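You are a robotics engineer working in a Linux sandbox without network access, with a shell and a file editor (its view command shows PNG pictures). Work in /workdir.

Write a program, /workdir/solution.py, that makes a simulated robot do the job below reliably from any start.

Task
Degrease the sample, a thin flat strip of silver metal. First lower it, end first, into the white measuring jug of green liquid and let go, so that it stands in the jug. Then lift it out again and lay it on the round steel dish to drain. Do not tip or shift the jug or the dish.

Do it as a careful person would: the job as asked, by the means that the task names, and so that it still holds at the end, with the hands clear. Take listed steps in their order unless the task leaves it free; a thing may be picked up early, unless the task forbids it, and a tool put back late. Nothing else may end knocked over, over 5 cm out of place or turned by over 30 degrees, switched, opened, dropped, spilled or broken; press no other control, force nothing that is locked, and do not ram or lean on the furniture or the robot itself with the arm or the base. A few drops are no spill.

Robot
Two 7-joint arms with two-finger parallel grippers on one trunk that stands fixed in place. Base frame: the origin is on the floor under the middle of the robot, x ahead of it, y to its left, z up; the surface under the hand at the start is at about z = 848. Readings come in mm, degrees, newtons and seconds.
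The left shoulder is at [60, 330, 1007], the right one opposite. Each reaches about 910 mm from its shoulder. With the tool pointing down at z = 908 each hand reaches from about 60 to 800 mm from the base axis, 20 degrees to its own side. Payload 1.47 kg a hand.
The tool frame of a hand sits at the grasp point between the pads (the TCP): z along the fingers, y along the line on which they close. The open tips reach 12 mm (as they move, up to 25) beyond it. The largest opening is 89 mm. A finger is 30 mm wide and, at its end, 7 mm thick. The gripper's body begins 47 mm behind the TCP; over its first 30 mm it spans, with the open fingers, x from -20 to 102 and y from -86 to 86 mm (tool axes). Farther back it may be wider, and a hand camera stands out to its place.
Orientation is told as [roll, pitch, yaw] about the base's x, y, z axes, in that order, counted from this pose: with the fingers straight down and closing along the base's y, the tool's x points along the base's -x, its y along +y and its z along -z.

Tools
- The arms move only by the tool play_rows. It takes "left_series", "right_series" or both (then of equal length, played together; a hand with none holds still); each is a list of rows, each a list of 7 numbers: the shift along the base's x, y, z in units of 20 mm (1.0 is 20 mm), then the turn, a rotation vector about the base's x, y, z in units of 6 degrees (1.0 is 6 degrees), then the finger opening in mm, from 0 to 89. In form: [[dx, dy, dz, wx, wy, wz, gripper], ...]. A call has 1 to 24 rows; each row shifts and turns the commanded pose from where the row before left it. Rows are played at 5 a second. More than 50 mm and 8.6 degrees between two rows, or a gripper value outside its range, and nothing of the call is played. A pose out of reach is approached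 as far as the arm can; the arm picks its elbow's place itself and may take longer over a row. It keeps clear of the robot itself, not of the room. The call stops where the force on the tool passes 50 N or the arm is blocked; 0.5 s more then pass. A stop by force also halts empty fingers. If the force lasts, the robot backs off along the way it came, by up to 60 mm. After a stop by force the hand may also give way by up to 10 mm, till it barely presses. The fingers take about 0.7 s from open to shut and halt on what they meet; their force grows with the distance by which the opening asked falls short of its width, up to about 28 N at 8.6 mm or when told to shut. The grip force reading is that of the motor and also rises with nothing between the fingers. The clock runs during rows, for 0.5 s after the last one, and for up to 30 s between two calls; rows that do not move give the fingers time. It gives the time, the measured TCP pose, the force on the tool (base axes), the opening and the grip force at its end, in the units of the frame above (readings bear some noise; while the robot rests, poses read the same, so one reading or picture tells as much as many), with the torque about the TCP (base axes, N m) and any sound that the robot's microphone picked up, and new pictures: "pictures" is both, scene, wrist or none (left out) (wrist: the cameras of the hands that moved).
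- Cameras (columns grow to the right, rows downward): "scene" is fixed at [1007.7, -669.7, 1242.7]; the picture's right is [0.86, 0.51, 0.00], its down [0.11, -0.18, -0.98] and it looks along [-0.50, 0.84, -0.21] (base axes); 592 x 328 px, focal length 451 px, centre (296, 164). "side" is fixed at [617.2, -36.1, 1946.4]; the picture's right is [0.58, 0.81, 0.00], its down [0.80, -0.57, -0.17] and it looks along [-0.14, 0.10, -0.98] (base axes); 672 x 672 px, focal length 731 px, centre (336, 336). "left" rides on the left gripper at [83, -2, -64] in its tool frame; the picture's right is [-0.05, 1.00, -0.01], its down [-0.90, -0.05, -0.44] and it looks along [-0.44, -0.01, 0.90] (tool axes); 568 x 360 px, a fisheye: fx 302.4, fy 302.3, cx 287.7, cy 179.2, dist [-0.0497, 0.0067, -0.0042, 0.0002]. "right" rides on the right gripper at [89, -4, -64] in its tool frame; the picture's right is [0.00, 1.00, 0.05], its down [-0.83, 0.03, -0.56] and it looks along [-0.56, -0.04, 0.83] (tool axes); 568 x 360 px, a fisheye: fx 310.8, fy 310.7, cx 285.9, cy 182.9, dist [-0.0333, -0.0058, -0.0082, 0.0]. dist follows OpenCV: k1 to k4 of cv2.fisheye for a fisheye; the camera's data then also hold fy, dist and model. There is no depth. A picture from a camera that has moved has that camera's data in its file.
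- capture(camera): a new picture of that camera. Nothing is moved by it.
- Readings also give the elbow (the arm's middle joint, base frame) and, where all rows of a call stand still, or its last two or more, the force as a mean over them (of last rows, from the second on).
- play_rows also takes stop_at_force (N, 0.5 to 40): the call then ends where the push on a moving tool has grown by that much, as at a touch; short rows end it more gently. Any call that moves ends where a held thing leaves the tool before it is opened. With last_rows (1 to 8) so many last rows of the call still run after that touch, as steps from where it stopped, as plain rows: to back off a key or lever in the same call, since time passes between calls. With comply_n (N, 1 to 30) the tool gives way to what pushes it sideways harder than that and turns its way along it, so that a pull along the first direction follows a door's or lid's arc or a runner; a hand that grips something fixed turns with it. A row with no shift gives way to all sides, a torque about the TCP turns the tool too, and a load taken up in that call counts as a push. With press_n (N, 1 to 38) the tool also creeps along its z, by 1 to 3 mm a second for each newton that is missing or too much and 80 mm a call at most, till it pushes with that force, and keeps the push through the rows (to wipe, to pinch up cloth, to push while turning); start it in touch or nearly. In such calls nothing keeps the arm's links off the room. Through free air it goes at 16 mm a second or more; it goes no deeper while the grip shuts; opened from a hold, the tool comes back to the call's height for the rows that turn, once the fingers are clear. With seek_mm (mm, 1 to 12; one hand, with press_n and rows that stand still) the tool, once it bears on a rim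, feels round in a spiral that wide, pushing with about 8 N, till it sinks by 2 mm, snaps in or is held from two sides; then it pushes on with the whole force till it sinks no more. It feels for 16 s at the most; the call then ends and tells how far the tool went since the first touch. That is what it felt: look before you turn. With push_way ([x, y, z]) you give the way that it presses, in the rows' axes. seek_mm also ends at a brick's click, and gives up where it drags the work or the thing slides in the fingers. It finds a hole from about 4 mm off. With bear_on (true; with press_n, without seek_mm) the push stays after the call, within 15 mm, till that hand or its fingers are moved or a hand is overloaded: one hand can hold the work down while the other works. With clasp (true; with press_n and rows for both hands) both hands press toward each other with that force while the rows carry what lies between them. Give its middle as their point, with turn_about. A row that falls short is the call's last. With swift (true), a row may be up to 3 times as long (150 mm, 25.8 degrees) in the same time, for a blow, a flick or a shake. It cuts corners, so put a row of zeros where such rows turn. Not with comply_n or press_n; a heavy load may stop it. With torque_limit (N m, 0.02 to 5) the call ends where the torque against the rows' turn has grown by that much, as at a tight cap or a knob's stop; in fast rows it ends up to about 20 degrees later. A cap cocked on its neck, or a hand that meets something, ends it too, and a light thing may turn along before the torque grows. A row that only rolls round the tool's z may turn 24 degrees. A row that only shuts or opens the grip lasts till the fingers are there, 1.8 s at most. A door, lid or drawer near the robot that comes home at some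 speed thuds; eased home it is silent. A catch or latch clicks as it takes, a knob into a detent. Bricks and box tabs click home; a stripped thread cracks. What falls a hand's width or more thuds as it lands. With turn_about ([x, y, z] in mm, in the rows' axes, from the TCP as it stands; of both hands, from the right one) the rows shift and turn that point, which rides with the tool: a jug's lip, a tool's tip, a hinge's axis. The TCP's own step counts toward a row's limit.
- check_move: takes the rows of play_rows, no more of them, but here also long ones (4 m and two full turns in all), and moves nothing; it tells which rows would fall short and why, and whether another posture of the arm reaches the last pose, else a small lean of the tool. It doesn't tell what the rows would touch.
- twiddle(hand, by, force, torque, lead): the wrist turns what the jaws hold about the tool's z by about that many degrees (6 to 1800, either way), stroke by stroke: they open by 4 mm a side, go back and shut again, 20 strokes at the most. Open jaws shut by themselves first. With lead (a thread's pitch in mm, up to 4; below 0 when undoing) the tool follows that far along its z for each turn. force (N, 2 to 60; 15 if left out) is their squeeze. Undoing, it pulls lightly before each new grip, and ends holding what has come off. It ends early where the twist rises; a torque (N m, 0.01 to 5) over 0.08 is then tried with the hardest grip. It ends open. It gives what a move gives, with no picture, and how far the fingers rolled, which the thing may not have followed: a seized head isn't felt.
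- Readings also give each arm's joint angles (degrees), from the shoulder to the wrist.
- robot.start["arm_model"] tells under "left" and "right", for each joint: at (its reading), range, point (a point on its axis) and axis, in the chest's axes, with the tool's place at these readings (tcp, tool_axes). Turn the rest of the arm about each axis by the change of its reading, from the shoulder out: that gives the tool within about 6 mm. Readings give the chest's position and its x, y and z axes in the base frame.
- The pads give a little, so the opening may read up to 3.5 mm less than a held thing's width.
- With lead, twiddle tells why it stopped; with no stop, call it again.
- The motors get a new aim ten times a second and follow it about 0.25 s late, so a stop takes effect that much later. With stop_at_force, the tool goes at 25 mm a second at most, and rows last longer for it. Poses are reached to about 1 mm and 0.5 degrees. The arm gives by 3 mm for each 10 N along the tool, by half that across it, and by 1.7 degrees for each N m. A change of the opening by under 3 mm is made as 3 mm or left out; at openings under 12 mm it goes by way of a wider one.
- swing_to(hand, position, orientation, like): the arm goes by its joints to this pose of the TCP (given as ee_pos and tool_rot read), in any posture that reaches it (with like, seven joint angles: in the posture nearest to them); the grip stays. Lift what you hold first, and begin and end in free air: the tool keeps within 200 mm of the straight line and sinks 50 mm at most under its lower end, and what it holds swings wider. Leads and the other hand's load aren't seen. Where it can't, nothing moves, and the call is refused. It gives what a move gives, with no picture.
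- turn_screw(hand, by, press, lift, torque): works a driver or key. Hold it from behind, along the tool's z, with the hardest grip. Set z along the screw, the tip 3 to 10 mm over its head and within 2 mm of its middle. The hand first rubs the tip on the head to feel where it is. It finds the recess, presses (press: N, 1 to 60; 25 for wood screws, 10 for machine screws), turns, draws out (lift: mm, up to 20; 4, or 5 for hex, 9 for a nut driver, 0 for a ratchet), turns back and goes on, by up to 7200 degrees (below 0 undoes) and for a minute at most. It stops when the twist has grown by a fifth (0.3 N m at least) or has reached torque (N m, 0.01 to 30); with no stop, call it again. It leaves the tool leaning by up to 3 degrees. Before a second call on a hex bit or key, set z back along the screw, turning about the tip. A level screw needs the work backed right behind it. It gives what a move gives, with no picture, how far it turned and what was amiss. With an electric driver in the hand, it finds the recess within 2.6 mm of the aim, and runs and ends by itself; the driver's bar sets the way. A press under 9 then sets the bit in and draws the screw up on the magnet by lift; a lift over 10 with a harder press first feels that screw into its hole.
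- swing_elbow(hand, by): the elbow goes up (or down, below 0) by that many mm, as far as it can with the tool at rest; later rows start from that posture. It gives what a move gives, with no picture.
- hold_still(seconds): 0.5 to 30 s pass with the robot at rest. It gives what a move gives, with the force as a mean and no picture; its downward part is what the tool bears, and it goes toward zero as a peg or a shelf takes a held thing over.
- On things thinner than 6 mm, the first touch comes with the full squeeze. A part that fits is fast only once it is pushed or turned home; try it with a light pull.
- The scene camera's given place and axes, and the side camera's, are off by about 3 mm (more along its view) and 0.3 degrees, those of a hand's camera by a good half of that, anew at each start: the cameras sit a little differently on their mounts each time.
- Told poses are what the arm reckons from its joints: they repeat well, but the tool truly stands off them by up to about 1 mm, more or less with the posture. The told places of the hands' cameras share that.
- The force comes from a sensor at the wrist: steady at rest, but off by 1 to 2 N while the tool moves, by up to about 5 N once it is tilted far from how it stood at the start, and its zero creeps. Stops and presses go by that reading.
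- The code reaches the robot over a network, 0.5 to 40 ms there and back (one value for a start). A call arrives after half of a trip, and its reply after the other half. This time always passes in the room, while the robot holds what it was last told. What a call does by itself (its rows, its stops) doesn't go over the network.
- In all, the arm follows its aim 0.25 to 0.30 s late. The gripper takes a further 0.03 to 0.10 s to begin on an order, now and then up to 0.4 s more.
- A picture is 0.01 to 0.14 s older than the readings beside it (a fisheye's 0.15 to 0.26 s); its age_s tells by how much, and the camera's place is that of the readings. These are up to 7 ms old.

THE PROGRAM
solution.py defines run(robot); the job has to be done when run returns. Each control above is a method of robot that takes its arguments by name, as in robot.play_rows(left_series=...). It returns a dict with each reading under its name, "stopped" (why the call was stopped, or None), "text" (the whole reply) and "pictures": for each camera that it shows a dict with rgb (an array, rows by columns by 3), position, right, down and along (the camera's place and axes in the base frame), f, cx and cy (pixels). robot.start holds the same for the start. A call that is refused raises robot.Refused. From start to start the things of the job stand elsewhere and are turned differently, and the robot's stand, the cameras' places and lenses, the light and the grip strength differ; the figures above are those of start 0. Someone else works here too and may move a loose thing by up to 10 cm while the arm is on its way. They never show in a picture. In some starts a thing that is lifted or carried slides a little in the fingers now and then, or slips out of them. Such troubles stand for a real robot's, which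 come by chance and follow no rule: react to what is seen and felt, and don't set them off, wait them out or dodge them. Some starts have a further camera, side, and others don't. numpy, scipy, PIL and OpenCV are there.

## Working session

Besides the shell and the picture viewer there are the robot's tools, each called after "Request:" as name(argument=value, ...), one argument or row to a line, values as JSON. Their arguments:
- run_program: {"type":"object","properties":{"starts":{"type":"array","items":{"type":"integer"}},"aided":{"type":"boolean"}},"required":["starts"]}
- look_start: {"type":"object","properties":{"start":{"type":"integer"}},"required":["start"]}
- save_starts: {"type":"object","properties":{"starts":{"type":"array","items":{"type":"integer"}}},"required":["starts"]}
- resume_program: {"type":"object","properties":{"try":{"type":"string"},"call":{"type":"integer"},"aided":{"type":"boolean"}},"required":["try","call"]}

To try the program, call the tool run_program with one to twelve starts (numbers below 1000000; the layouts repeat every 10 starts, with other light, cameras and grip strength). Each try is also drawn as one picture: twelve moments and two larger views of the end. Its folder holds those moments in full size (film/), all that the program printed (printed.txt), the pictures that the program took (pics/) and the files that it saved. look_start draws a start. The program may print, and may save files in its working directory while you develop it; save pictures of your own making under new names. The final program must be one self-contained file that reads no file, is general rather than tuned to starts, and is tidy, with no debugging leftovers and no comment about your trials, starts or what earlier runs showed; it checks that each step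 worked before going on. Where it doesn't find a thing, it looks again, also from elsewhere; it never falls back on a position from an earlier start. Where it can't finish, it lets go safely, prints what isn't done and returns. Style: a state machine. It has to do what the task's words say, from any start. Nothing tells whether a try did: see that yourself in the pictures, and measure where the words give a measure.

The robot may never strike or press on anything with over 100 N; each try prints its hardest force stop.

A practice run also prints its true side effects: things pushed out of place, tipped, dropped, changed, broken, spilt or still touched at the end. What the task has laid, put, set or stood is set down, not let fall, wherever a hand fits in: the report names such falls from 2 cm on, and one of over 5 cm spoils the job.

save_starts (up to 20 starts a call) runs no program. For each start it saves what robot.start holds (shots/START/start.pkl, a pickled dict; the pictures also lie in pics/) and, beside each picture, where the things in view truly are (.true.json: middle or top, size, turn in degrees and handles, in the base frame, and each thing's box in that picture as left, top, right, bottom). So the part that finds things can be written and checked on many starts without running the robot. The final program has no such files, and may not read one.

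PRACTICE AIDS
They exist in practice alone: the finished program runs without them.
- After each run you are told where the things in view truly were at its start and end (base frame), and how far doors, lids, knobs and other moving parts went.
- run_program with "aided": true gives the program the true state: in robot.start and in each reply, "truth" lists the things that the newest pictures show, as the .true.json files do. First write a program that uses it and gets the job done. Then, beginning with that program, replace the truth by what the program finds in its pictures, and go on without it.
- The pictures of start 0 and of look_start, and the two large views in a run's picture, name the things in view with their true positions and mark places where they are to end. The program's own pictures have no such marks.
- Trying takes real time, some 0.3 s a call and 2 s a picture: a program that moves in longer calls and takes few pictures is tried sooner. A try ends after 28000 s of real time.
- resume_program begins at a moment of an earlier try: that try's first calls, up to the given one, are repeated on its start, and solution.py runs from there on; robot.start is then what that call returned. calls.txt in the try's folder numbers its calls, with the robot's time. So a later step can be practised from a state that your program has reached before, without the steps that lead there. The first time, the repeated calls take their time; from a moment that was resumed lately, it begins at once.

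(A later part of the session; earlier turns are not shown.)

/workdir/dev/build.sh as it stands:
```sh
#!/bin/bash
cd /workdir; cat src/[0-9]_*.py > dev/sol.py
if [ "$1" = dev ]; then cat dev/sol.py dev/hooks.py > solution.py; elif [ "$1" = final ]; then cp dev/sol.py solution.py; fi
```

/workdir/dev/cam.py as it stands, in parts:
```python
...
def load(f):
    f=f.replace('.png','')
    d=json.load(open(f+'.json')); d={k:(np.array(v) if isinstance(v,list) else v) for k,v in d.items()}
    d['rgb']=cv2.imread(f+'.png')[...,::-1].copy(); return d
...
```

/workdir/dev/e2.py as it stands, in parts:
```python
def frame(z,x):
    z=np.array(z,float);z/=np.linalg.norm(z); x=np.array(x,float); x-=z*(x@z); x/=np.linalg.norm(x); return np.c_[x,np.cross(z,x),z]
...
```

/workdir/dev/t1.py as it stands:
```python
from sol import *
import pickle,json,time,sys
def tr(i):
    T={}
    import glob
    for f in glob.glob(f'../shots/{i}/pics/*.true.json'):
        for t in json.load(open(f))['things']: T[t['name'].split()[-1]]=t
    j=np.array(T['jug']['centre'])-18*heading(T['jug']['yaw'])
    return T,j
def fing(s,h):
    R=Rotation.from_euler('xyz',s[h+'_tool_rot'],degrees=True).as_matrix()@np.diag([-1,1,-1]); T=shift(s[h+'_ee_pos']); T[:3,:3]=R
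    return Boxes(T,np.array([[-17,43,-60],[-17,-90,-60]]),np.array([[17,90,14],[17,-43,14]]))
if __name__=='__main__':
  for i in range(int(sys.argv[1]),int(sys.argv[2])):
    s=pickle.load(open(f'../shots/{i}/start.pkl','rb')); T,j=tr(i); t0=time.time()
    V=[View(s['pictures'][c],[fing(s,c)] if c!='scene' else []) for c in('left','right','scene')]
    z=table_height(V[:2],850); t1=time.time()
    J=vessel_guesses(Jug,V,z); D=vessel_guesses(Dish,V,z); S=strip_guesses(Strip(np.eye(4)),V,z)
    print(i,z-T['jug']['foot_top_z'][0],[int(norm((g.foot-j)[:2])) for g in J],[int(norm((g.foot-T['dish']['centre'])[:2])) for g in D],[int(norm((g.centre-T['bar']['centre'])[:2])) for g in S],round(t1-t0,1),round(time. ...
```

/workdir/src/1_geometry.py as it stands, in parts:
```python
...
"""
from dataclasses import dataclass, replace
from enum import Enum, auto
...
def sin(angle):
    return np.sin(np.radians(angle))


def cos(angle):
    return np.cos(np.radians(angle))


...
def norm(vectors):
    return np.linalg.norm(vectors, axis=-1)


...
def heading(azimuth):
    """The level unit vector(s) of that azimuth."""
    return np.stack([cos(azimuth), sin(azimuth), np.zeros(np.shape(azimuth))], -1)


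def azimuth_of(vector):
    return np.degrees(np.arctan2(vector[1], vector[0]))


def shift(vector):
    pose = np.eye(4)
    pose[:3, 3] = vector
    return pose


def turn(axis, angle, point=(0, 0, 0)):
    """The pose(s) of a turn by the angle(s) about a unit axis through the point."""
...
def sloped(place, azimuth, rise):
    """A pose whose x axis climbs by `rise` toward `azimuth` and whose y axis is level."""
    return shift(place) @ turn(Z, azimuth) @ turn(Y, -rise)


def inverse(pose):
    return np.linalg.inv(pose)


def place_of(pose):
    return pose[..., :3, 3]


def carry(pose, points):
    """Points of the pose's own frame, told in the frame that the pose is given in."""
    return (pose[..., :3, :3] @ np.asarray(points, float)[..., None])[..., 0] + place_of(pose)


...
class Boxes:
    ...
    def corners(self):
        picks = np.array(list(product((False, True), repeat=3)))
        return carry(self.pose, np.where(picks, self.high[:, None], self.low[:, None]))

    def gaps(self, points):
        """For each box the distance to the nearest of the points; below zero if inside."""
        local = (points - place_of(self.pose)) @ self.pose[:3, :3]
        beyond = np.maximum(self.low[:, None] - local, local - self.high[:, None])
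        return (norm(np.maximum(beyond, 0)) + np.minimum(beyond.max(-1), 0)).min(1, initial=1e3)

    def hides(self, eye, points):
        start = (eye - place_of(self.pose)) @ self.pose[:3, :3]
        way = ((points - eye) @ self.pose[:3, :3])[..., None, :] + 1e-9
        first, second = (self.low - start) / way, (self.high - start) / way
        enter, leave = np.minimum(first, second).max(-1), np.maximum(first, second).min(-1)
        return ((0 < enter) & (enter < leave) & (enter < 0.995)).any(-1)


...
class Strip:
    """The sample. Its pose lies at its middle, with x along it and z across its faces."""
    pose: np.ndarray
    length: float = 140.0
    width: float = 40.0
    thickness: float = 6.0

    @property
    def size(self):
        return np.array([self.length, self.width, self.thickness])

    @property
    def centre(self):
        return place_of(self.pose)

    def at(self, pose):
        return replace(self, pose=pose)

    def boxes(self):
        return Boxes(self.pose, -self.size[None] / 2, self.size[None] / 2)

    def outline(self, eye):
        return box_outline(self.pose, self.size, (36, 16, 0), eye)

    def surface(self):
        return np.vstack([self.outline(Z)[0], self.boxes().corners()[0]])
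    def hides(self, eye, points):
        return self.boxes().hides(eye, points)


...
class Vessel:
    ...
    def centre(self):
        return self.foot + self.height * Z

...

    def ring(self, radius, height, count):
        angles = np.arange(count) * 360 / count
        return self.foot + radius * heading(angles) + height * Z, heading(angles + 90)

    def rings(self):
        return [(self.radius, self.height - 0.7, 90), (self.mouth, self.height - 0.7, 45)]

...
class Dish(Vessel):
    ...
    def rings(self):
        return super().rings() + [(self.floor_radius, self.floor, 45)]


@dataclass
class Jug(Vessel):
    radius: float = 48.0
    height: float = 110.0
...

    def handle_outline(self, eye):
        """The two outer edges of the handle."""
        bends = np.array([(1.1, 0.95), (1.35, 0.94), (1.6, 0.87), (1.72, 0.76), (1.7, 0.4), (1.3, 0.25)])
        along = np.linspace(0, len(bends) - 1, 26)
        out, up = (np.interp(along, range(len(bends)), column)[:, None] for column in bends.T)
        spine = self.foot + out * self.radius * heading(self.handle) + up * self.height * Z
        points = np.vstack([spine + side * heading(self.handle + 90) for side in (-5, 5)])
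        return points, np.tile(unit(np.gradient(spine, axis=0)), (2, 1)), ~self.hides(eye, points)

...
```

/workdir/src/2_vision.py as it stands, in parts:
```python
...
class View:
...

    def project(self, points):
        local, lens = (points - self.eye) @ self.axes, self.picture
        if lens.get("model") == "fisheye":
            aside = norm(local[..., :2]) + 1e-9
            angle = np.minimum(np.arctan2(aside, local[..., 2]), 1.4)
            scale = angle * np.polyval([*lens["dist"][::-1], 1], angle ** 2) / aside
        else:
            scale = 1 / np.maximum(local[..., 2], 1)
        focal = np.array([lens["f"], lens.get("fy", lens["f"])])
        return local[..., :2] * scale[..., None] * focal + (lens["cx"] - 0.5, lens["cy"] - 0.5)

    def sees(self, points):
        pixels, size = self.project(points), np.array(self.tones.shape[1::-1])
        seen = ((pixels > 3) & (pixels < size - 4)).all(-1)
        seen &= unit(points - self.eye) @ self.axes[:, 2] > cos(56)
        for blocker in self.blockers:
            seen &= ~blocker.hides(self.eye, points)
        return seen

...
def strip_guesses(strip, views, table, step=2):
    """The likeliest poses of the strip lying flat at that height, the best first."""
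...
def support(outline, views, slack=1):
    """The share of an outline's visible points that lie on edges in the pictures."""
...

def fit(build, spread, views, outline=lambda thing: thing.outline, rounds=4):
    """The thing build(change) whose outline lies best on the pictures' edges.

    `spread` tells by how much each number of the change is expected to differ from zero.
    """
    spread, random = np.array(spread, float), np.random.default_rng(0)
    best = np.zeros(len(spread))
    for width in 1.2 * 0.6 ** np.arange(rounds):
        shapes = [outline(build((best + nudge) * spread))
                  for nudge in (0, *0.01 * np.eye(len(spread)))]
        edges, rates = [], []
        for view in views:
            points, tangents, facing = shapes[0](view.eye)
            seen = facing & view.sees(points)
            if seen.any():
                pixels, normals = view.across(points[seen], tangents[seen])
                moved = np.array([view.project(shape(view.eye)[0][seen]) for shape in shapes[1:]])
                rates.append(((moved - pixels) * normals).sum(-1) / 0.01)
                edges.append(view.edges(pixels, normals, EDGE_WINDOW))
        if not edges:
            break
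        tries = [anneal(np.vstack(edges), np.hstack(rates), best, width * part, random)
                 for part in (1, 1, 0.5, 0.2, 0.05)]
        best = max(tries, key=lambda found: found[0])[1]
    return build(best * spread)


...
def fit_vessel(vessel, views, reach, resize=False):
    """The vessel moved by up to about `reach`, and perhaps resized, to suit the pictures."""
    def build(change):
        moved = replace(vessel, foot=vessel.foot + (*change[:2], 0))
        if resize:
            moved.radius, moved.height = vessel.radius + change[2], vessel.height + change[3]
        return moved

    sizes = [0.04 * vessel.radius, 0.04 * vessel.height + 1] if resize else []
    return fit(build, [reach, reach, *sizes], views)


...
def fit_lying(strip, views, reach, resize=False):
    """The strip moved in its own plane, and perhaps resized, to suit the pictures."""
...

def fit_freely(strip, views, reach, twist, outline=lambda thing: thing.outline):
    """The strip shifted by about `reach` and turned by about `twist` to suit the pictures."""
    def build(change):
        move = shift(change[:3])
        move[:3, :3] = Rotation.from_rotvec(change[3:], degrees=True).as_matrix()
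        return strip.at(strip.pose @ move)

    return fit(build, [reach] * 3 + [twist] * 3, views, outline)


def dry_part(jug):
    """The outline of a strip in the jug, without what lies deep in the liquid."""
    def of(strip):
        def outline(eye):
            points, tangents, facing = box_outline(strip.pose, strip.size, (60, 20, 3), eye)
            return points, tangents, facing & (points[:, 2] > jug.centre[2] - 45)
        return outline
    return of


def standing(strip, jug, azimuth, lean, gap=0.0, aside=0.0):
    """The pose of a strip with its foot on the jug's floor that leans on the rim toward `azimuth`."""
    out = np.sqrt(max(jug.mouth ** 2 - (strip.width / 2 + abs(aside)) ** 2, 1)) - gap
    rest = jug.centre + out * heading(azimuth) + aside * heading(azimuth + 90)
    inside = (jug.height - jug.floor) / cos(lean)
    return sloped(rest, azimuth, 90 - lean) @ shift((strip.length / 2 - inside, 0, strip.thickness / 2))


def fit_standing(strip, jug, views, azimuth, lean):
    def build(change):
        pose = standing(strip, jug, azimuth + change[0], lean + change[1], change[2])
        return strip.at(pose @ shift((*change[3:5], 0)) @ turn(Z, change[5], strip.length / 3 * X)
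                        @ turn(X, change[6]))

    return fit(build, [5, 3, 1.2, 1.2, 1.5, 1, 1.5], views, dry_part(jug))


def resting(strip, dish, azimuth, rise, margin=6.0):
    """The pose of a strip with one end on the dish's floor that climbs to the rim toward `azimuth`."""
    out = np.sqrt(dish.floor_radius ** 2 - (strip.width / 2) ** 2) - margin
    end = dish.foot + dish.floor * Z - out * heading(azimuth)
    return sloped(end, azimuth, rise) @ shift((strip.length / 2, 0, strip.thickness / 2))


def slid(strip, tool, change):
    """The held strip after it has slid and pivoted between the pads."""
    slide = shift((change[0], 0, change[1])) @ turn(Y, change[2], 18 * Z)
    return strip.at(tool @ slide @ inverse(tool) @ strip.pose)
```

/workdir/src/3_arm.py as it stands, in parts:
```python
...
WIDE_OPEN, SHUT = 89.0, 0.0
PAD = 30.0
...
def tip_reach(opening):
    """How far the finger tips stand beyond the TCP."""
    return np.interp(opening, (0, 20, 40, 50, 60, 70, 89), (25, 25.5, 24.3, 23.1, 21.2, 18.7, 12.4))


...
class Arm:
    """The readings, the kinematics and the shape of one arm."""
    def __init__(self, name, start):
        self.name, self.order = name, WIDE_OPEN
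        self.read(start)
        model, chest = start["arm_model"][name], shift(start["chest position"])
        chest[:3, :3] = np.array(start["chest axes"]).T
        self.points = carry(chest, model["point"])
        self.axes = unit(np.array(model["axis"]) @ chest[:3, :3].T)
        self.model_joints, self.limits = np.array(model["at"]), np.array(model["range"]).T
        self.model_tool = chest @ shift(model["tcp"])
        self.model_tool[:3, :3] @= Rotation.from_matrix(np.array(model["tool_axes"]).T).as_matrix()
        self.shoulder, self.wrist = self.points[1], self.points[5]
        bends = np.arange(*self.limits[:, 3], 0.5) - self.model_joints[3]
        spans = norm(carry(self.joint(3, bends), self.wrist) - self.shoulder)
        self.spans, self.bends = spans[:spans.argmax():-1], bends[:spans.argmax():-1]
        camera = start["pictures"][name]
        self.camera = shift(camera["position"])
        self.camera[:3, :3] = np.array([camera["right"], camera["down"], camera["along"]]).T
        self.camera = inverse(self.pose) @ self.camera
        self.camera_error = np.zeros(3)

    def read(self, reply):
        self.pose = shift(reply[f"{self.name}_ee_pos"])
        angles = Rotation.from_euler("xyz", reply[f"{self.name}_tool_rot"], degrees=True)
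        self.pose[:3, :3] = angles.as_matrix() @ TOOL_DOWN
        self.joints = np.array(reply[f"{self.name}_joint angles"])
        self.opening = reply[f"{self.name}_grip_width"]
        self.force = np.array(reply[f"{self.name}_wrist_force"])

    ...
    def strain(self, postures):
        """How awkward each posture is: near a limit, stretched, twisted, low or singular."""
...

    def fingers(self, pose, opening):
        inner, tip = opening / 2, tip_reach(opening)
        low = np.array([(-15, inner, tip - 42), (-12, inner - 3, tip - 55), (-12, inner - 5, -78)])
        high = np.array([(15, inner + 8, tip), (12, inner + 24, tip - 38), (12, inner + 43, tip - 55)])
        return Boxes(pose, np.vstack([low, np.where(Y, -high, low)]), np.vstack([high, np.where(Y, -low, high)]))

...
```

View /workdir/start0/pics/000_scene.png

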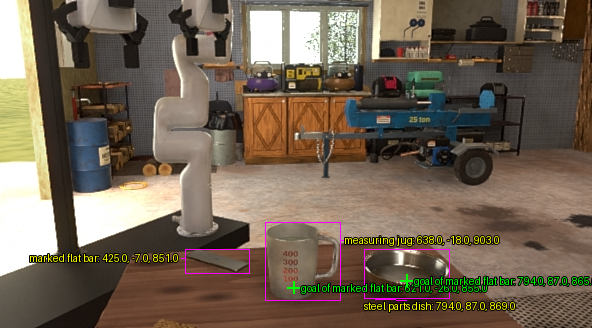

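View /workdir/start0/pics/000_side.png

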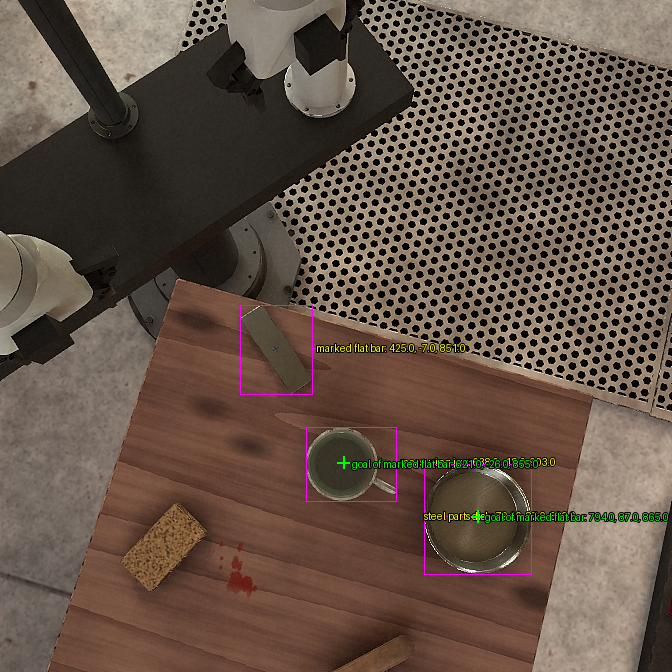

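```bash
cd /workdir && python - <<'E'
import re
p='src/1_geometry.py'; s=open(p).read()
s=s.replace('''def inverse(pose):''','''def above(pose, height):
    return shift(height * Z) @ pose


def inverse(pose):''')
s=s.replace('''    def at(self, pose):
        return replace(self, pose=pose)
''','''    @property
    def bottom(self):
        return self.centre[2] - abs(self.pose[2, :3]) @ self.size / 2

    @property
    def tilt(self):
        return np.degrees(np.arccos(min(abs(self.pose[2, 2]), 1)))

    def at(self, pose):
        return replace(self, pose=pose)
''')
s=s.replace('''    def ring(self, radius, height, count):''','''    def holds(self, strip):
        return (norm((strip.centre - self.foot)[:2]) < 0.7 * self.radius
                and self.floor - 7 < strip.bottom - self.foot[2] < self.floor + 35)

    def ring(self, radius, height, count):''')
s=s.replace('''        return super().rings() + [(self.floor_radius, self.floor, 45)]
''','''        return super().rings() + [(self.floor_radius, self.floor, 45)]

    def surface(self):
        floor = [self.ring(radius, self.floor, int(radius))[0] for radius in np.arange(self.floor_radius, 5, -12)]
        return np.vstack([super().surface(), *floor])
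''')
s=s.replace('''    def handle_outline(self, eye):''','''    def hides(self, eye, points):
        local = points - self.centre
        sunk = (norm(local[..., :2]) < self.mouth) & (local[..., 2] < -0.36 * self.height)
        return sunk | super().hides(eye, points)

    def handle_outline(self, eye):''')
open(p,'w').write(s)

p='src/2_vision.py'; s=open(p).read()
s=s.replace('''    def project(self, points):''','''    def behind(self, *bodies):
        view = copy(self)
        view.blockers = [*self.blockers, *bodies]
        return view

    def project(self, points):''')
a=s.index('def dry_part'); b=s.index('def standing')
s=s[:a]+s[b:]
s=s.replace(', views, dry_part(jug))',', views)')
s=s.replace('def fit(build, spread, views, outline=lambda thing: thing.outline, rounds=4):','def fit(build, spread, views, rounds=4):')
s=s.replace('''[outline(build((best + nudge) * spread))
                  for nudge''','''[build((best + nudge) * spread).outline for nudge''')
s=s.replace('twist, outline=lambda thing: thing.outline):','twist):').replace('views, outline)','views)')
a=s.index('def resting'); b=s.index('def slid')
s=s[:a]+'''def resting(strip, dish, azimuth, margin):
    """The pose of a strip that climbs from the dish's floor to its rim toward `azimuth`."""
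    low = np.sqrt(dish.floor_radius ** 2 - (strip.width / 2) ** 2) - margin
    high = np.sqrt(dish.mouth ** 2 - (strip.width / 2) ** 2)
    rise = np.degrees(np.arctan2(dish.height - dish.floor, low + high))
    end = dish.foot + dish.floor * Z - low * heading(azimuth)
    return sloped(end, azimuth, rise) @ shift((strip.length / 2, 0, strip.thickness / 2))


def fit_held(strip, tool, views):
    """The held strip, slid and pivoted between the pads to suit the pictures."""
    def build(change):
        return strip.at(strip.pose @ shift((change[0], 0, change[1])) @ turn(Y, change[2], pads))

    pads = carry(inverse(strip.pose) @ tool, 18 * Z)
    return fit(build, [3, 1.5, 4], views)


def strip_candidates(strip, jug, dish, views):
    """Fitted poses of the strip: where it was, in the jug, on the table, and raised on something."""
    def best_of(options, pose_of):
        return max(options, key=lambda option: support(strip.at(pose_of(*option)).outline, views, 3))

    if any(view.sees(jug.centre[None])[0] for view in views):
        options = product(range(0, 360, 6), range(10, 36, 6))
        yield fit_standing(strip, jug, views, *best_of(options, lambda *way: standing(strip, jug, *way)))
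    yield fit_freely(strip, views, 4, 3)
    for guess in strip_guesses(strip, views, jug.foot[2]):
        yield fit_lying(guess, views, 3)
'''+'\n\n'
open(p,'w').write(s)

p='src/1_geometry.py'; s=open(p).read()
s=s.replace('from dataclasses','from copy import copy\nfrom dataclasses')
open(p,'w').write(s)

p='src/3_arm.py'; s=open(p).read()
s=s.replace("self.name, self.order = name, WIDE_OPEN","self.name, self.order, self.load = name, WIDE_OPEN, None")
s=s.replace('''    def fingers(self, pose, opening):''','''    def effort(self, pose):
        postures = self.postures(pose)[::2]
        return self.strain(postures).min() if len(postures) else np.inf

    def posture_near(self, pose, joints, weight):
        """An easy posture for the pose that is close to the joint angles; None if out of reach."""
        postures = self.postures(pose)
        if not len(postures):
            return None
        return postures[np.argmin(self.strain(postures) + weight * norm(postures - joints))]

    def held(self, pose):
        return self.load.at(pose @ self.load.pose)

    def hand(self, pose):
        """The boxes of the hand as it is now, and of what it holds, with the tool at the pose."""
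        parts = [self.fingers(pose, self.opening), self.body(pose)]
        return parts + [self.held(pose).boxes()] if self.load else parts

    def fingers(self, pose, opening):''')
open(p,'w').write(s)
E
cat > src/4_plan.py <<'E'
# ---------------------------------------------------------------------------- planning

CLUTTER = 45.0      # the hand's body stays this high, over whatever else lies on the table
HOVER = 62.0        # every approach and retreat is a vertical move of at least this length
SLACK = 14.0        # the open fingers are this much wider than the strip
LEAN, RIM_GAP = 14.0, 4.0
DIRECTIONS = range(0, 360, 15)


@dataclass
class Move:
    """Where an arm takes or leaves the strip; `grasp` is the tool's pose in the strip's frame."""
    arm: Arm
    strip: Strip
    grasp: np.ndarray
    cost: float = 0.0

    @property
    def tool(self):
        return self.strip.pose @ self.grasp


def cheapest(moves):
    return min(moves, key=lambda move: move.cost)


def grasp_on(strip, cover, slant, roll):
    """A grasp by the edges that reaches `cover` in from the strip's +x end, slanted toward that end."""
    back = cover * sin(slant) ** 2 if slant else cover - PAD
    depth = cover * sin(slant) * cos(slant) if slant else strip.thickness / 2 - 0.5
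    corner = shift((strip.length / 2 - back, 0, -depth)) @ turn(Y, 180 + slant)
    return corner @ shift((PAD / 2, 0, -tip_reach(strip.width))) @ turn(Z, roll)


class Planner:
    """Chooses arms, grasps and directions so that all later steps stay within easy reach."""

    def __init__(self, arms, jug, dish):
        self.arms, self.jug, self.dish, self.table = arms, jug, dish, jug.foot[2]
        self.obstacles = np.vstack([jug.surface(), dish.surface()])
        self.later_costs = {}

    def later(self, key, plan):
        if key not in self.later_costs:
            self.later_costs[key] = plan().cost
        return self.later_costs[key]

    def lift(self, strip):
        """How far the strip has to rise from its pose before it may be carried sideways."""
        rims = [vessel.centre[2] + 25 - strip.bottom for vessel in (self.jug, self.dish)
                if strip.boxes().gaps(vessel.surface())[0] < 15]
        return max([HOVER, *rims])

    def finger_gap(self, move):
        near = self.obstacles[norm(self.obstacles - place_of(move.tool)) < 110]
        fingers = [move.arm.fingers(move.tool, move.strip.width + more) for more in (0, SLACK)]
        if fingers[0].corners()[..., 2].min() < min(self.table, move.strip.bottom) - 2:
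            return -np.inf
        return min(boxes.gaps(near).min() for boxes in fingers)

    def reach_cost(self, move):
        body = move.arm.body(move.tool)
        room = min(body.gaps(self.obstacles).min(), body.corners()[..., 2].min() - self.table - CLUTTER + 10)
        cost = 3 * np.exp((4 - room) / 4) + move.arm.effort(move.tool) if room > 4 else np.inf
        if cost < np.inf:
            cost += move.arm.effort(above(move.tool, self.lift(move.strip)))
        return cost

    def grasp_for(self, arm, strip, slant, roll, covers):
        """The grasp of this kind that best weighs a deep hold against room for the fingers."""
        moves = []
        for cover in covers:
            move = Move(arm, strip, grasp_on(strip, cover, slant, roll))
            gap = self.finger_gap(move)
            move.cost = (max(25 - cover, 0) / 4) ** 2 + 0.8 * max(3.5 - gap, 0) ** 2 + slant / 40
            moves.append(move)
            if gap > 3.5 or gap == -np.inf:
                break
        return cheapest(moves)

    def take(self, strip, onward, failed=()):
        """The best way to take the strip for the step `onward`, unlike the tool poses that failed."""
        free = strip.length - (self.jug.height - self.jug.floor) / cos(LEAN)
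        covers = np.arange(np.clip(free - 5, 16, 25), 9, -1.5)
        if onward == self.lay and not self.jug.holds(strip):
            covers = [(strip.length + PAD) / 2, *covers]
        moves = []
        for end, face in product((0, 180), repeat=2):
            turned = strip.at(strip.pose @ turn(Z, end) @ turn(X, face))
            if min(turned.pose[2, 0], turned.pose[2, 2]) < -0.7:
                continue
            for arm, slant, roll in product(self.arms, (0, 20, 30, 40, 50, 60), (0, 180)):
                move = self.grasp_for(arm, turned, slant, roll, covers)
                move.cost += 4 * sum(norm(place_of(move.tool - tool)) < 12 for tool in failed)
                if move.cost < np.inf:
                    move.cost += self.reach_cost(move)
                if move.cost < np.inf:
                    key = (onward.__name__, arm.name, slant, roll, move.grasp[0, 3] > strip.length / 4)
                    move.cost += self.later(key, lambda: onward(move))
                moves.append(move)
        return cheapest(moves)

    def dip(self, hold):
        """The best way to stand the held strip in the jug, leaning away from the hand."""
        moves = []
        for azimuth in DIRECTIONS:
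            move = replace(hold, strip=hold.strip.at(standing(hold.strip, self.jug, azimuth, LEAN, RIM_GAP)))
            move.cost = self.reach_cost(move)
            if move.cost < np.inf:
                settled = hold.strip.at(standing(hold.strip, self.jug, azimuth, LEAN + 2))
                move.cost += self.later(azimuth, lambda: self.take(settled, self.lay))
            moves.append(move)
        return cheapest(moves)

    def lay(self, hold):
        """The best way to lay the held strip on the dish, the held end as low as the fingers allow."""
        moves = []
        for end, margin, contact, cost in ((0, 6, 0.5, 0), (180, 14, 0.36, 2)):
            pose = resting(hold.strip, self.dish, 0, margin) @ turn(Z, end)
            alone = Planner(self.arms, self.dish, self.dish)
            for raised in np.arange(0.5, 15, 0.5):
                strip = hold.strip.at(pose @ turn(Y, -raised, -contact * hold.strip.length * X))
                if alone.finger_gap(replace(hold, strip=strip)) > 2.5:
                    break
            for azimuth in DIRECTIONS:
                move = replace(hold, strip=strip.at(turn(Z, azimuth, self.dish.foot) @ strip.pose))
                move.cost = cost + raised / 8 + (self.reach_cost(move) if self.finger_gap(move) > 1 else np.inf)
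                moves.append(move)
        return cheapest(moves)


E
cat > dev/t5.py <<'E'
from t1 import *
np.set_printoptions(precision=1,suppress=True,linewidth=170)
def desc(m):
    if m.cost==np.inf: return 'INF'
    z=m.grasp[:3,2]; sl=np.degrees(np.arctan2(-z[0],-z[2])); roll=0 if m.grasp[1,1]>0 else 180
    Q=m.arm.postures(m.tool); c=m.arm.strain(Q)
    return f"{m.arm.name} cost {m.cost:.1f} slant {sl:.0f} roll {roll} gx {m.grasp[0,3]:.0f} az {azimuth_of(m.strip.pose[:3,0]):.0f} rise {np.degrees(np.arcsin(m.strip.pose[2,0])):.1f} tooltilt {np.degrees(np.arccos(-m.tool[2,2])):.0f} strain {c.min():.1f} q {Q[c.argmin()].round()}"
def world(i):
    s=pickle.load(open(f'../shots/{i}/start.pkl','rb')); T,j=tr(i); z=T['jug']['foot_top_z'][0]
    arms=[Arm(h,s) for h in('left','right')]
    jug=Jug(np.array([*j[:2],z]),handle=T['jug']['yaw']); dish=Dish(np.array([*T['dish']['centre'][:2],z]))
    strip=Strip(sloped([*T['bar']['centre'][:2],z+3],T['bar']['yaw'],0))
    return arms,jug,dish,strip
if __name__=='__main__':
  for i in range(int(sys.argv[1]),int(sys.argv[2])):
    arms,jug,dish,strip=world(i)
    P=Planner(arms,jug,dish); t=time.time()
    m=P.take(strip,P.dip); print(i,'time',round(time.time()-t,1)); print('  pick',desc(m))
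    d=P.dip(m); print('  dip ',desc(d),'gap',P.finger_gap(d).round(1))
    r=P.take(strip.at(standing(strip,jug,azimuth_of(d.strip.pose[:3,0]),16)),P.lay); print('  retr',desc(r),'gap',round(P.finger_gap(r),1))
    l=P.lay(r); print('  lay ',desc(l))
E
bash dev/build.sh; cd dev; export OMP_NUM_THREADS=1; (python t5.py 0 5 > o1 2>&1 &  python t5.py 5 10 > o2 2>&1; wait); cat o1 o2
```

```text
0 time 5.7
  pick left cost 3.4 slant -0 roll 180 gx 60 az 179 rise 0.0 tooltilt 0 strain 0.1 q [  32.    4.   16.  129.   -2.   47. -132.]
  dip  left cost 3.1 slant -0 roll 180 gx 60 az -30 rise 76.0 tooltilt 76 strain 0.1 q [ 37.  30.  -4. 121.   4. -47.   0.] gap 5.7
  retr left cost 2.4 slant 50 roll 180 gx 65 az -30 rise 74.0 tooltilt 24 strain 0.0 q [33. 27. -1. 86. -1. 43.  3.] gap 3.3
  lay  left cost 0.8 slant 50 roll 180 gx 65 az 120 rise 18.1 tooltilt 32 strain 0.1 q [ -0.  40.  13.  78.  24.  45. 114.]
1 time 6.0
  pick left cost 2.9 slant -0 roll 180 gx 60 az -108 rise 0.0 tooltilt 0 strain 0.0 q [ 55.  17.  -1. 110.   0.  52. -54.]
  dip  left cost 2.8 slant -0 roll 180 gx 60 az -45 rise 76.0 tooltilt 76 strain 0.0 q [ 39.  38.   2. 107.  -7. -41.   3.] gap 5.7
  retr right cost 2.1 slant 50 roll 0 gx 65 az -45 rise 74.0 tooltilt 24 strain 0.0 q [  36.   13.  -14.  101.  -22.   58. -102.] gap 3.4
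  lay  right cost 0.7 slant 50 roll 0 gx 65 az -150 rise 18.1 tooltilt 32 strain 0.0 q [34. 36. -2. 87. -1. 25.  3.]
2 time 5.3
  pick left cost 1.6 slant -0 roll 180 gx 60 az 26 rise 0.0 tooltilt 0 strain 0.0 q [ 47.  17.   2. 111.  -1.  52.  75.]
  dip  left cost 1.6 slant -0 roll 180 gx 60 az -15 rise 76.0 tooltilt 76 strain 0.1 q [ 32.  35.  -6. 112.  17. -43.  -6.] gap 5.7
  retr left cost 0.8 slant -0 roll 180 gx 60 az -15 rise 74.0 tooltilt 74 strain 0.1 q [ 36.  34. -11. 112.  16. -39.  -3.] gap 4.7
  lay  left cost 0.2 slant -0 roll 180 gx 60 az -30 rise 14.6 tooltilt 15 strain 0.0 q [ 17.  18.   1. 105.   4.  42. -15.]
3 time 3.1
  pick right cost 1.6 slant -0 roll 180 gx 60 az 138 rise 0.0 tooltilt 0 strain 0.1 q [  39.   -6.   -7.  139.   -1.   47. -105.]
  dip  right cost 1.5 slant -0 roll 180 gx 60 az 15 rise 76.0 tooltilt 76 strain 0.1 q [ -2.  39.   9. 104. -14. -38.   3.] gap 5.7
  retr right cost 0.8 slant -0 roll 180 gx 60 az 15 rise 74.0 tooltilt 74 strain 0.1 q [ -3.  39.  10. 103. -14. -35.   3.] gap 4.7
  lay  right cost 0.2 slant -0 roll 180 gx 60 az 15 rise 14.6 tooltilt 15 strain 0.0 q [24. 32. -3. 85.  0. 49.  6.]
4 time 1.7
  pick right cost 12.6 slant -0 roll 180 gx 60 az 52 rise 0.0 tooltilt 0 strain 0.0 q [ 17.  16.  -6. 113.   2.  51. -42.]
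  dip  right cost 12.6 slant -0 roll 180 gx 60 az 0 rise 76.0 tooltilt 76 strain 0.1 q [ 42.  55. -37.  87.  20. -25.  15.] gap 5.8
  retr right cost 11.8 slant 30 roll 0 gx 64 az 0 rise 74.0 tooltilt 44 strain 0.3 q [   7.   46.   11.   66.  -34.   29. -144.] gap 2.8
  lay  right cost 6.7 slant 30 roll 0 gx 64 az -150 rise -8.9 tooltilt 39 strain 1.4 q [30. 64.  0. 47. -0. 30.  0.]
5 time 2.9
  pick right cost 6.8 slant -0 roll 180 gx 60 az -53 rise 0.0 tooltilt 0 strain 0.0 q [ 9. 27. -2. 97.  1. 56. 60.]
  dip  right cost 6.8 slant -0 roll 180 gx 60 az 15 rise 76.0 tooltilt 76 strain 0.1 q [ 64.  52. -39.  94.  26. -28.  12.] gap 5.7
  retr right cost 6.0 slant 30 roll 0 gx 64 az 15 rise 74.0 tooltilt 44 strain 0.2 q [  25.   39.    8.   77.  -36.   25. -138.] gap 2.7
  lay  right cost 2.7 slant 30 roll 0 gx 64 az -165 rise -8.9 tooltilt 39 strain 0.0 q [24. 49. -5. 74. -3. 18.  9.]
6 time 4.8
  pick left cost 3.0 slant -0 roll 180 gx 60 az -147 rise 0.0 tooltilt 0 strain 0.0 q [ 60.  27.  -3.  96.   1.  57. -90.]
  dip  left cost 3.0 slant -0 roll 180 gx 60 az -45 rise 76.0 tooltilt 76 strain 0.0 q [ 40.  48.   3.  87.  -3. -32.   0.] gap 5.7
  retr right cost 2.4 slant 50 roll 0 gx 65 az -45 rise 74.0 tooltilt 24 strain 0.0 q [  22.   16.   -7.   98.  -23.   56. -108.] gap 3.4
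  lay  right cost 0.9 slant 50 roll 0 gx 65 az -165 rise 18.1 tooltilt 32 strain 0.1 q [26. 47. -4. 69. -4. 33. 12.]
7 time 4.6
  pick left cost 3.2 slant -0 roll 180 gx 60 az 175 rise 0.0 tooltilt 0 strain 0.1 q [  35.   21.   15.  107.   -7.   53. -132.]
  dip  left cost 3.1 slant -0 roll 180 gx 60 az -30 rise 76.0 tooltilt 76 strain 0.1 q [ 53.  47. -14.  93.  19. -34.  -3.] gap 5.7
  retr right cost 2.4 slant 50 roll 0 gx 65 az -30 rise 74.0 tooltilt 24 strain 0.1 q [  26.   23.   -6.   90.  -20.   53. -120.] gap 3.3
  lay  right cost 0.8 slant 50 roll 0 gx 65 az -150 rise 18.1 tooltilt 32 strain 0.0 q [40. 45. -3. 72. -5. 32. 12.]
8 time 1.3
  pick left cost 5.6 slant -0 roll 180 gx 60 az -151 rise 0.0 tooltilt 0 strain 0.1 q [  14.   42.    8.   71.   -6.   67. -129.]
  dip  left cost 5.3 slant -0 roll 180 gx 60 az 0 rise 76.0 tooltilt 76 strain 0.9 q [ 58.  73. -62.  54. -16.  11.  78.] gap 5.8
  retr right cost 1.1 slant -0 roll 180 gx 60 az 0 rise 74.0 tooltilt 74 strain 0.2 q [ 55.  58. -51.  89.  16. -18.  30.] gap 4.7
  lay  right cost 0.4 slant -0 roll 180 gx 60 az 90 rise 14.6 tooltilt 15 strain 0.1 q [ 29.  39.   7.  72.   9.  62. -60.]
9 time 6.2
  pick left cost 3.1 slant -0 roll 180 gx 60 az -145 rise 0.0 tooltilt 0 strain 0.0 q [ 47.  35.   4.  84.  -3.  61. -93.]
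  dip  left cost 3.0 slant -0 roll 180 gx 60 az -30 rise 76.0 tooltilt 76 strain 0.1 q [ 24.  24.   3. 133.  -3. -53.   0.] gap 5.7
  retr left cost 2.2 slant 50 roll 180 gx 65 az -30 rise 74.0 tooltilt 24 strain 0.0 q [ 30.  16.  -2. 102.   2.  38.  -3.] gap 3.3
  lay  left cost 0.8 slant 50 roll 180 gx 65 az 120 rise 18.1 tooltilt 32 strain 0.1 q [-24.  29.  20.  95.  27.  48.  96.]
```

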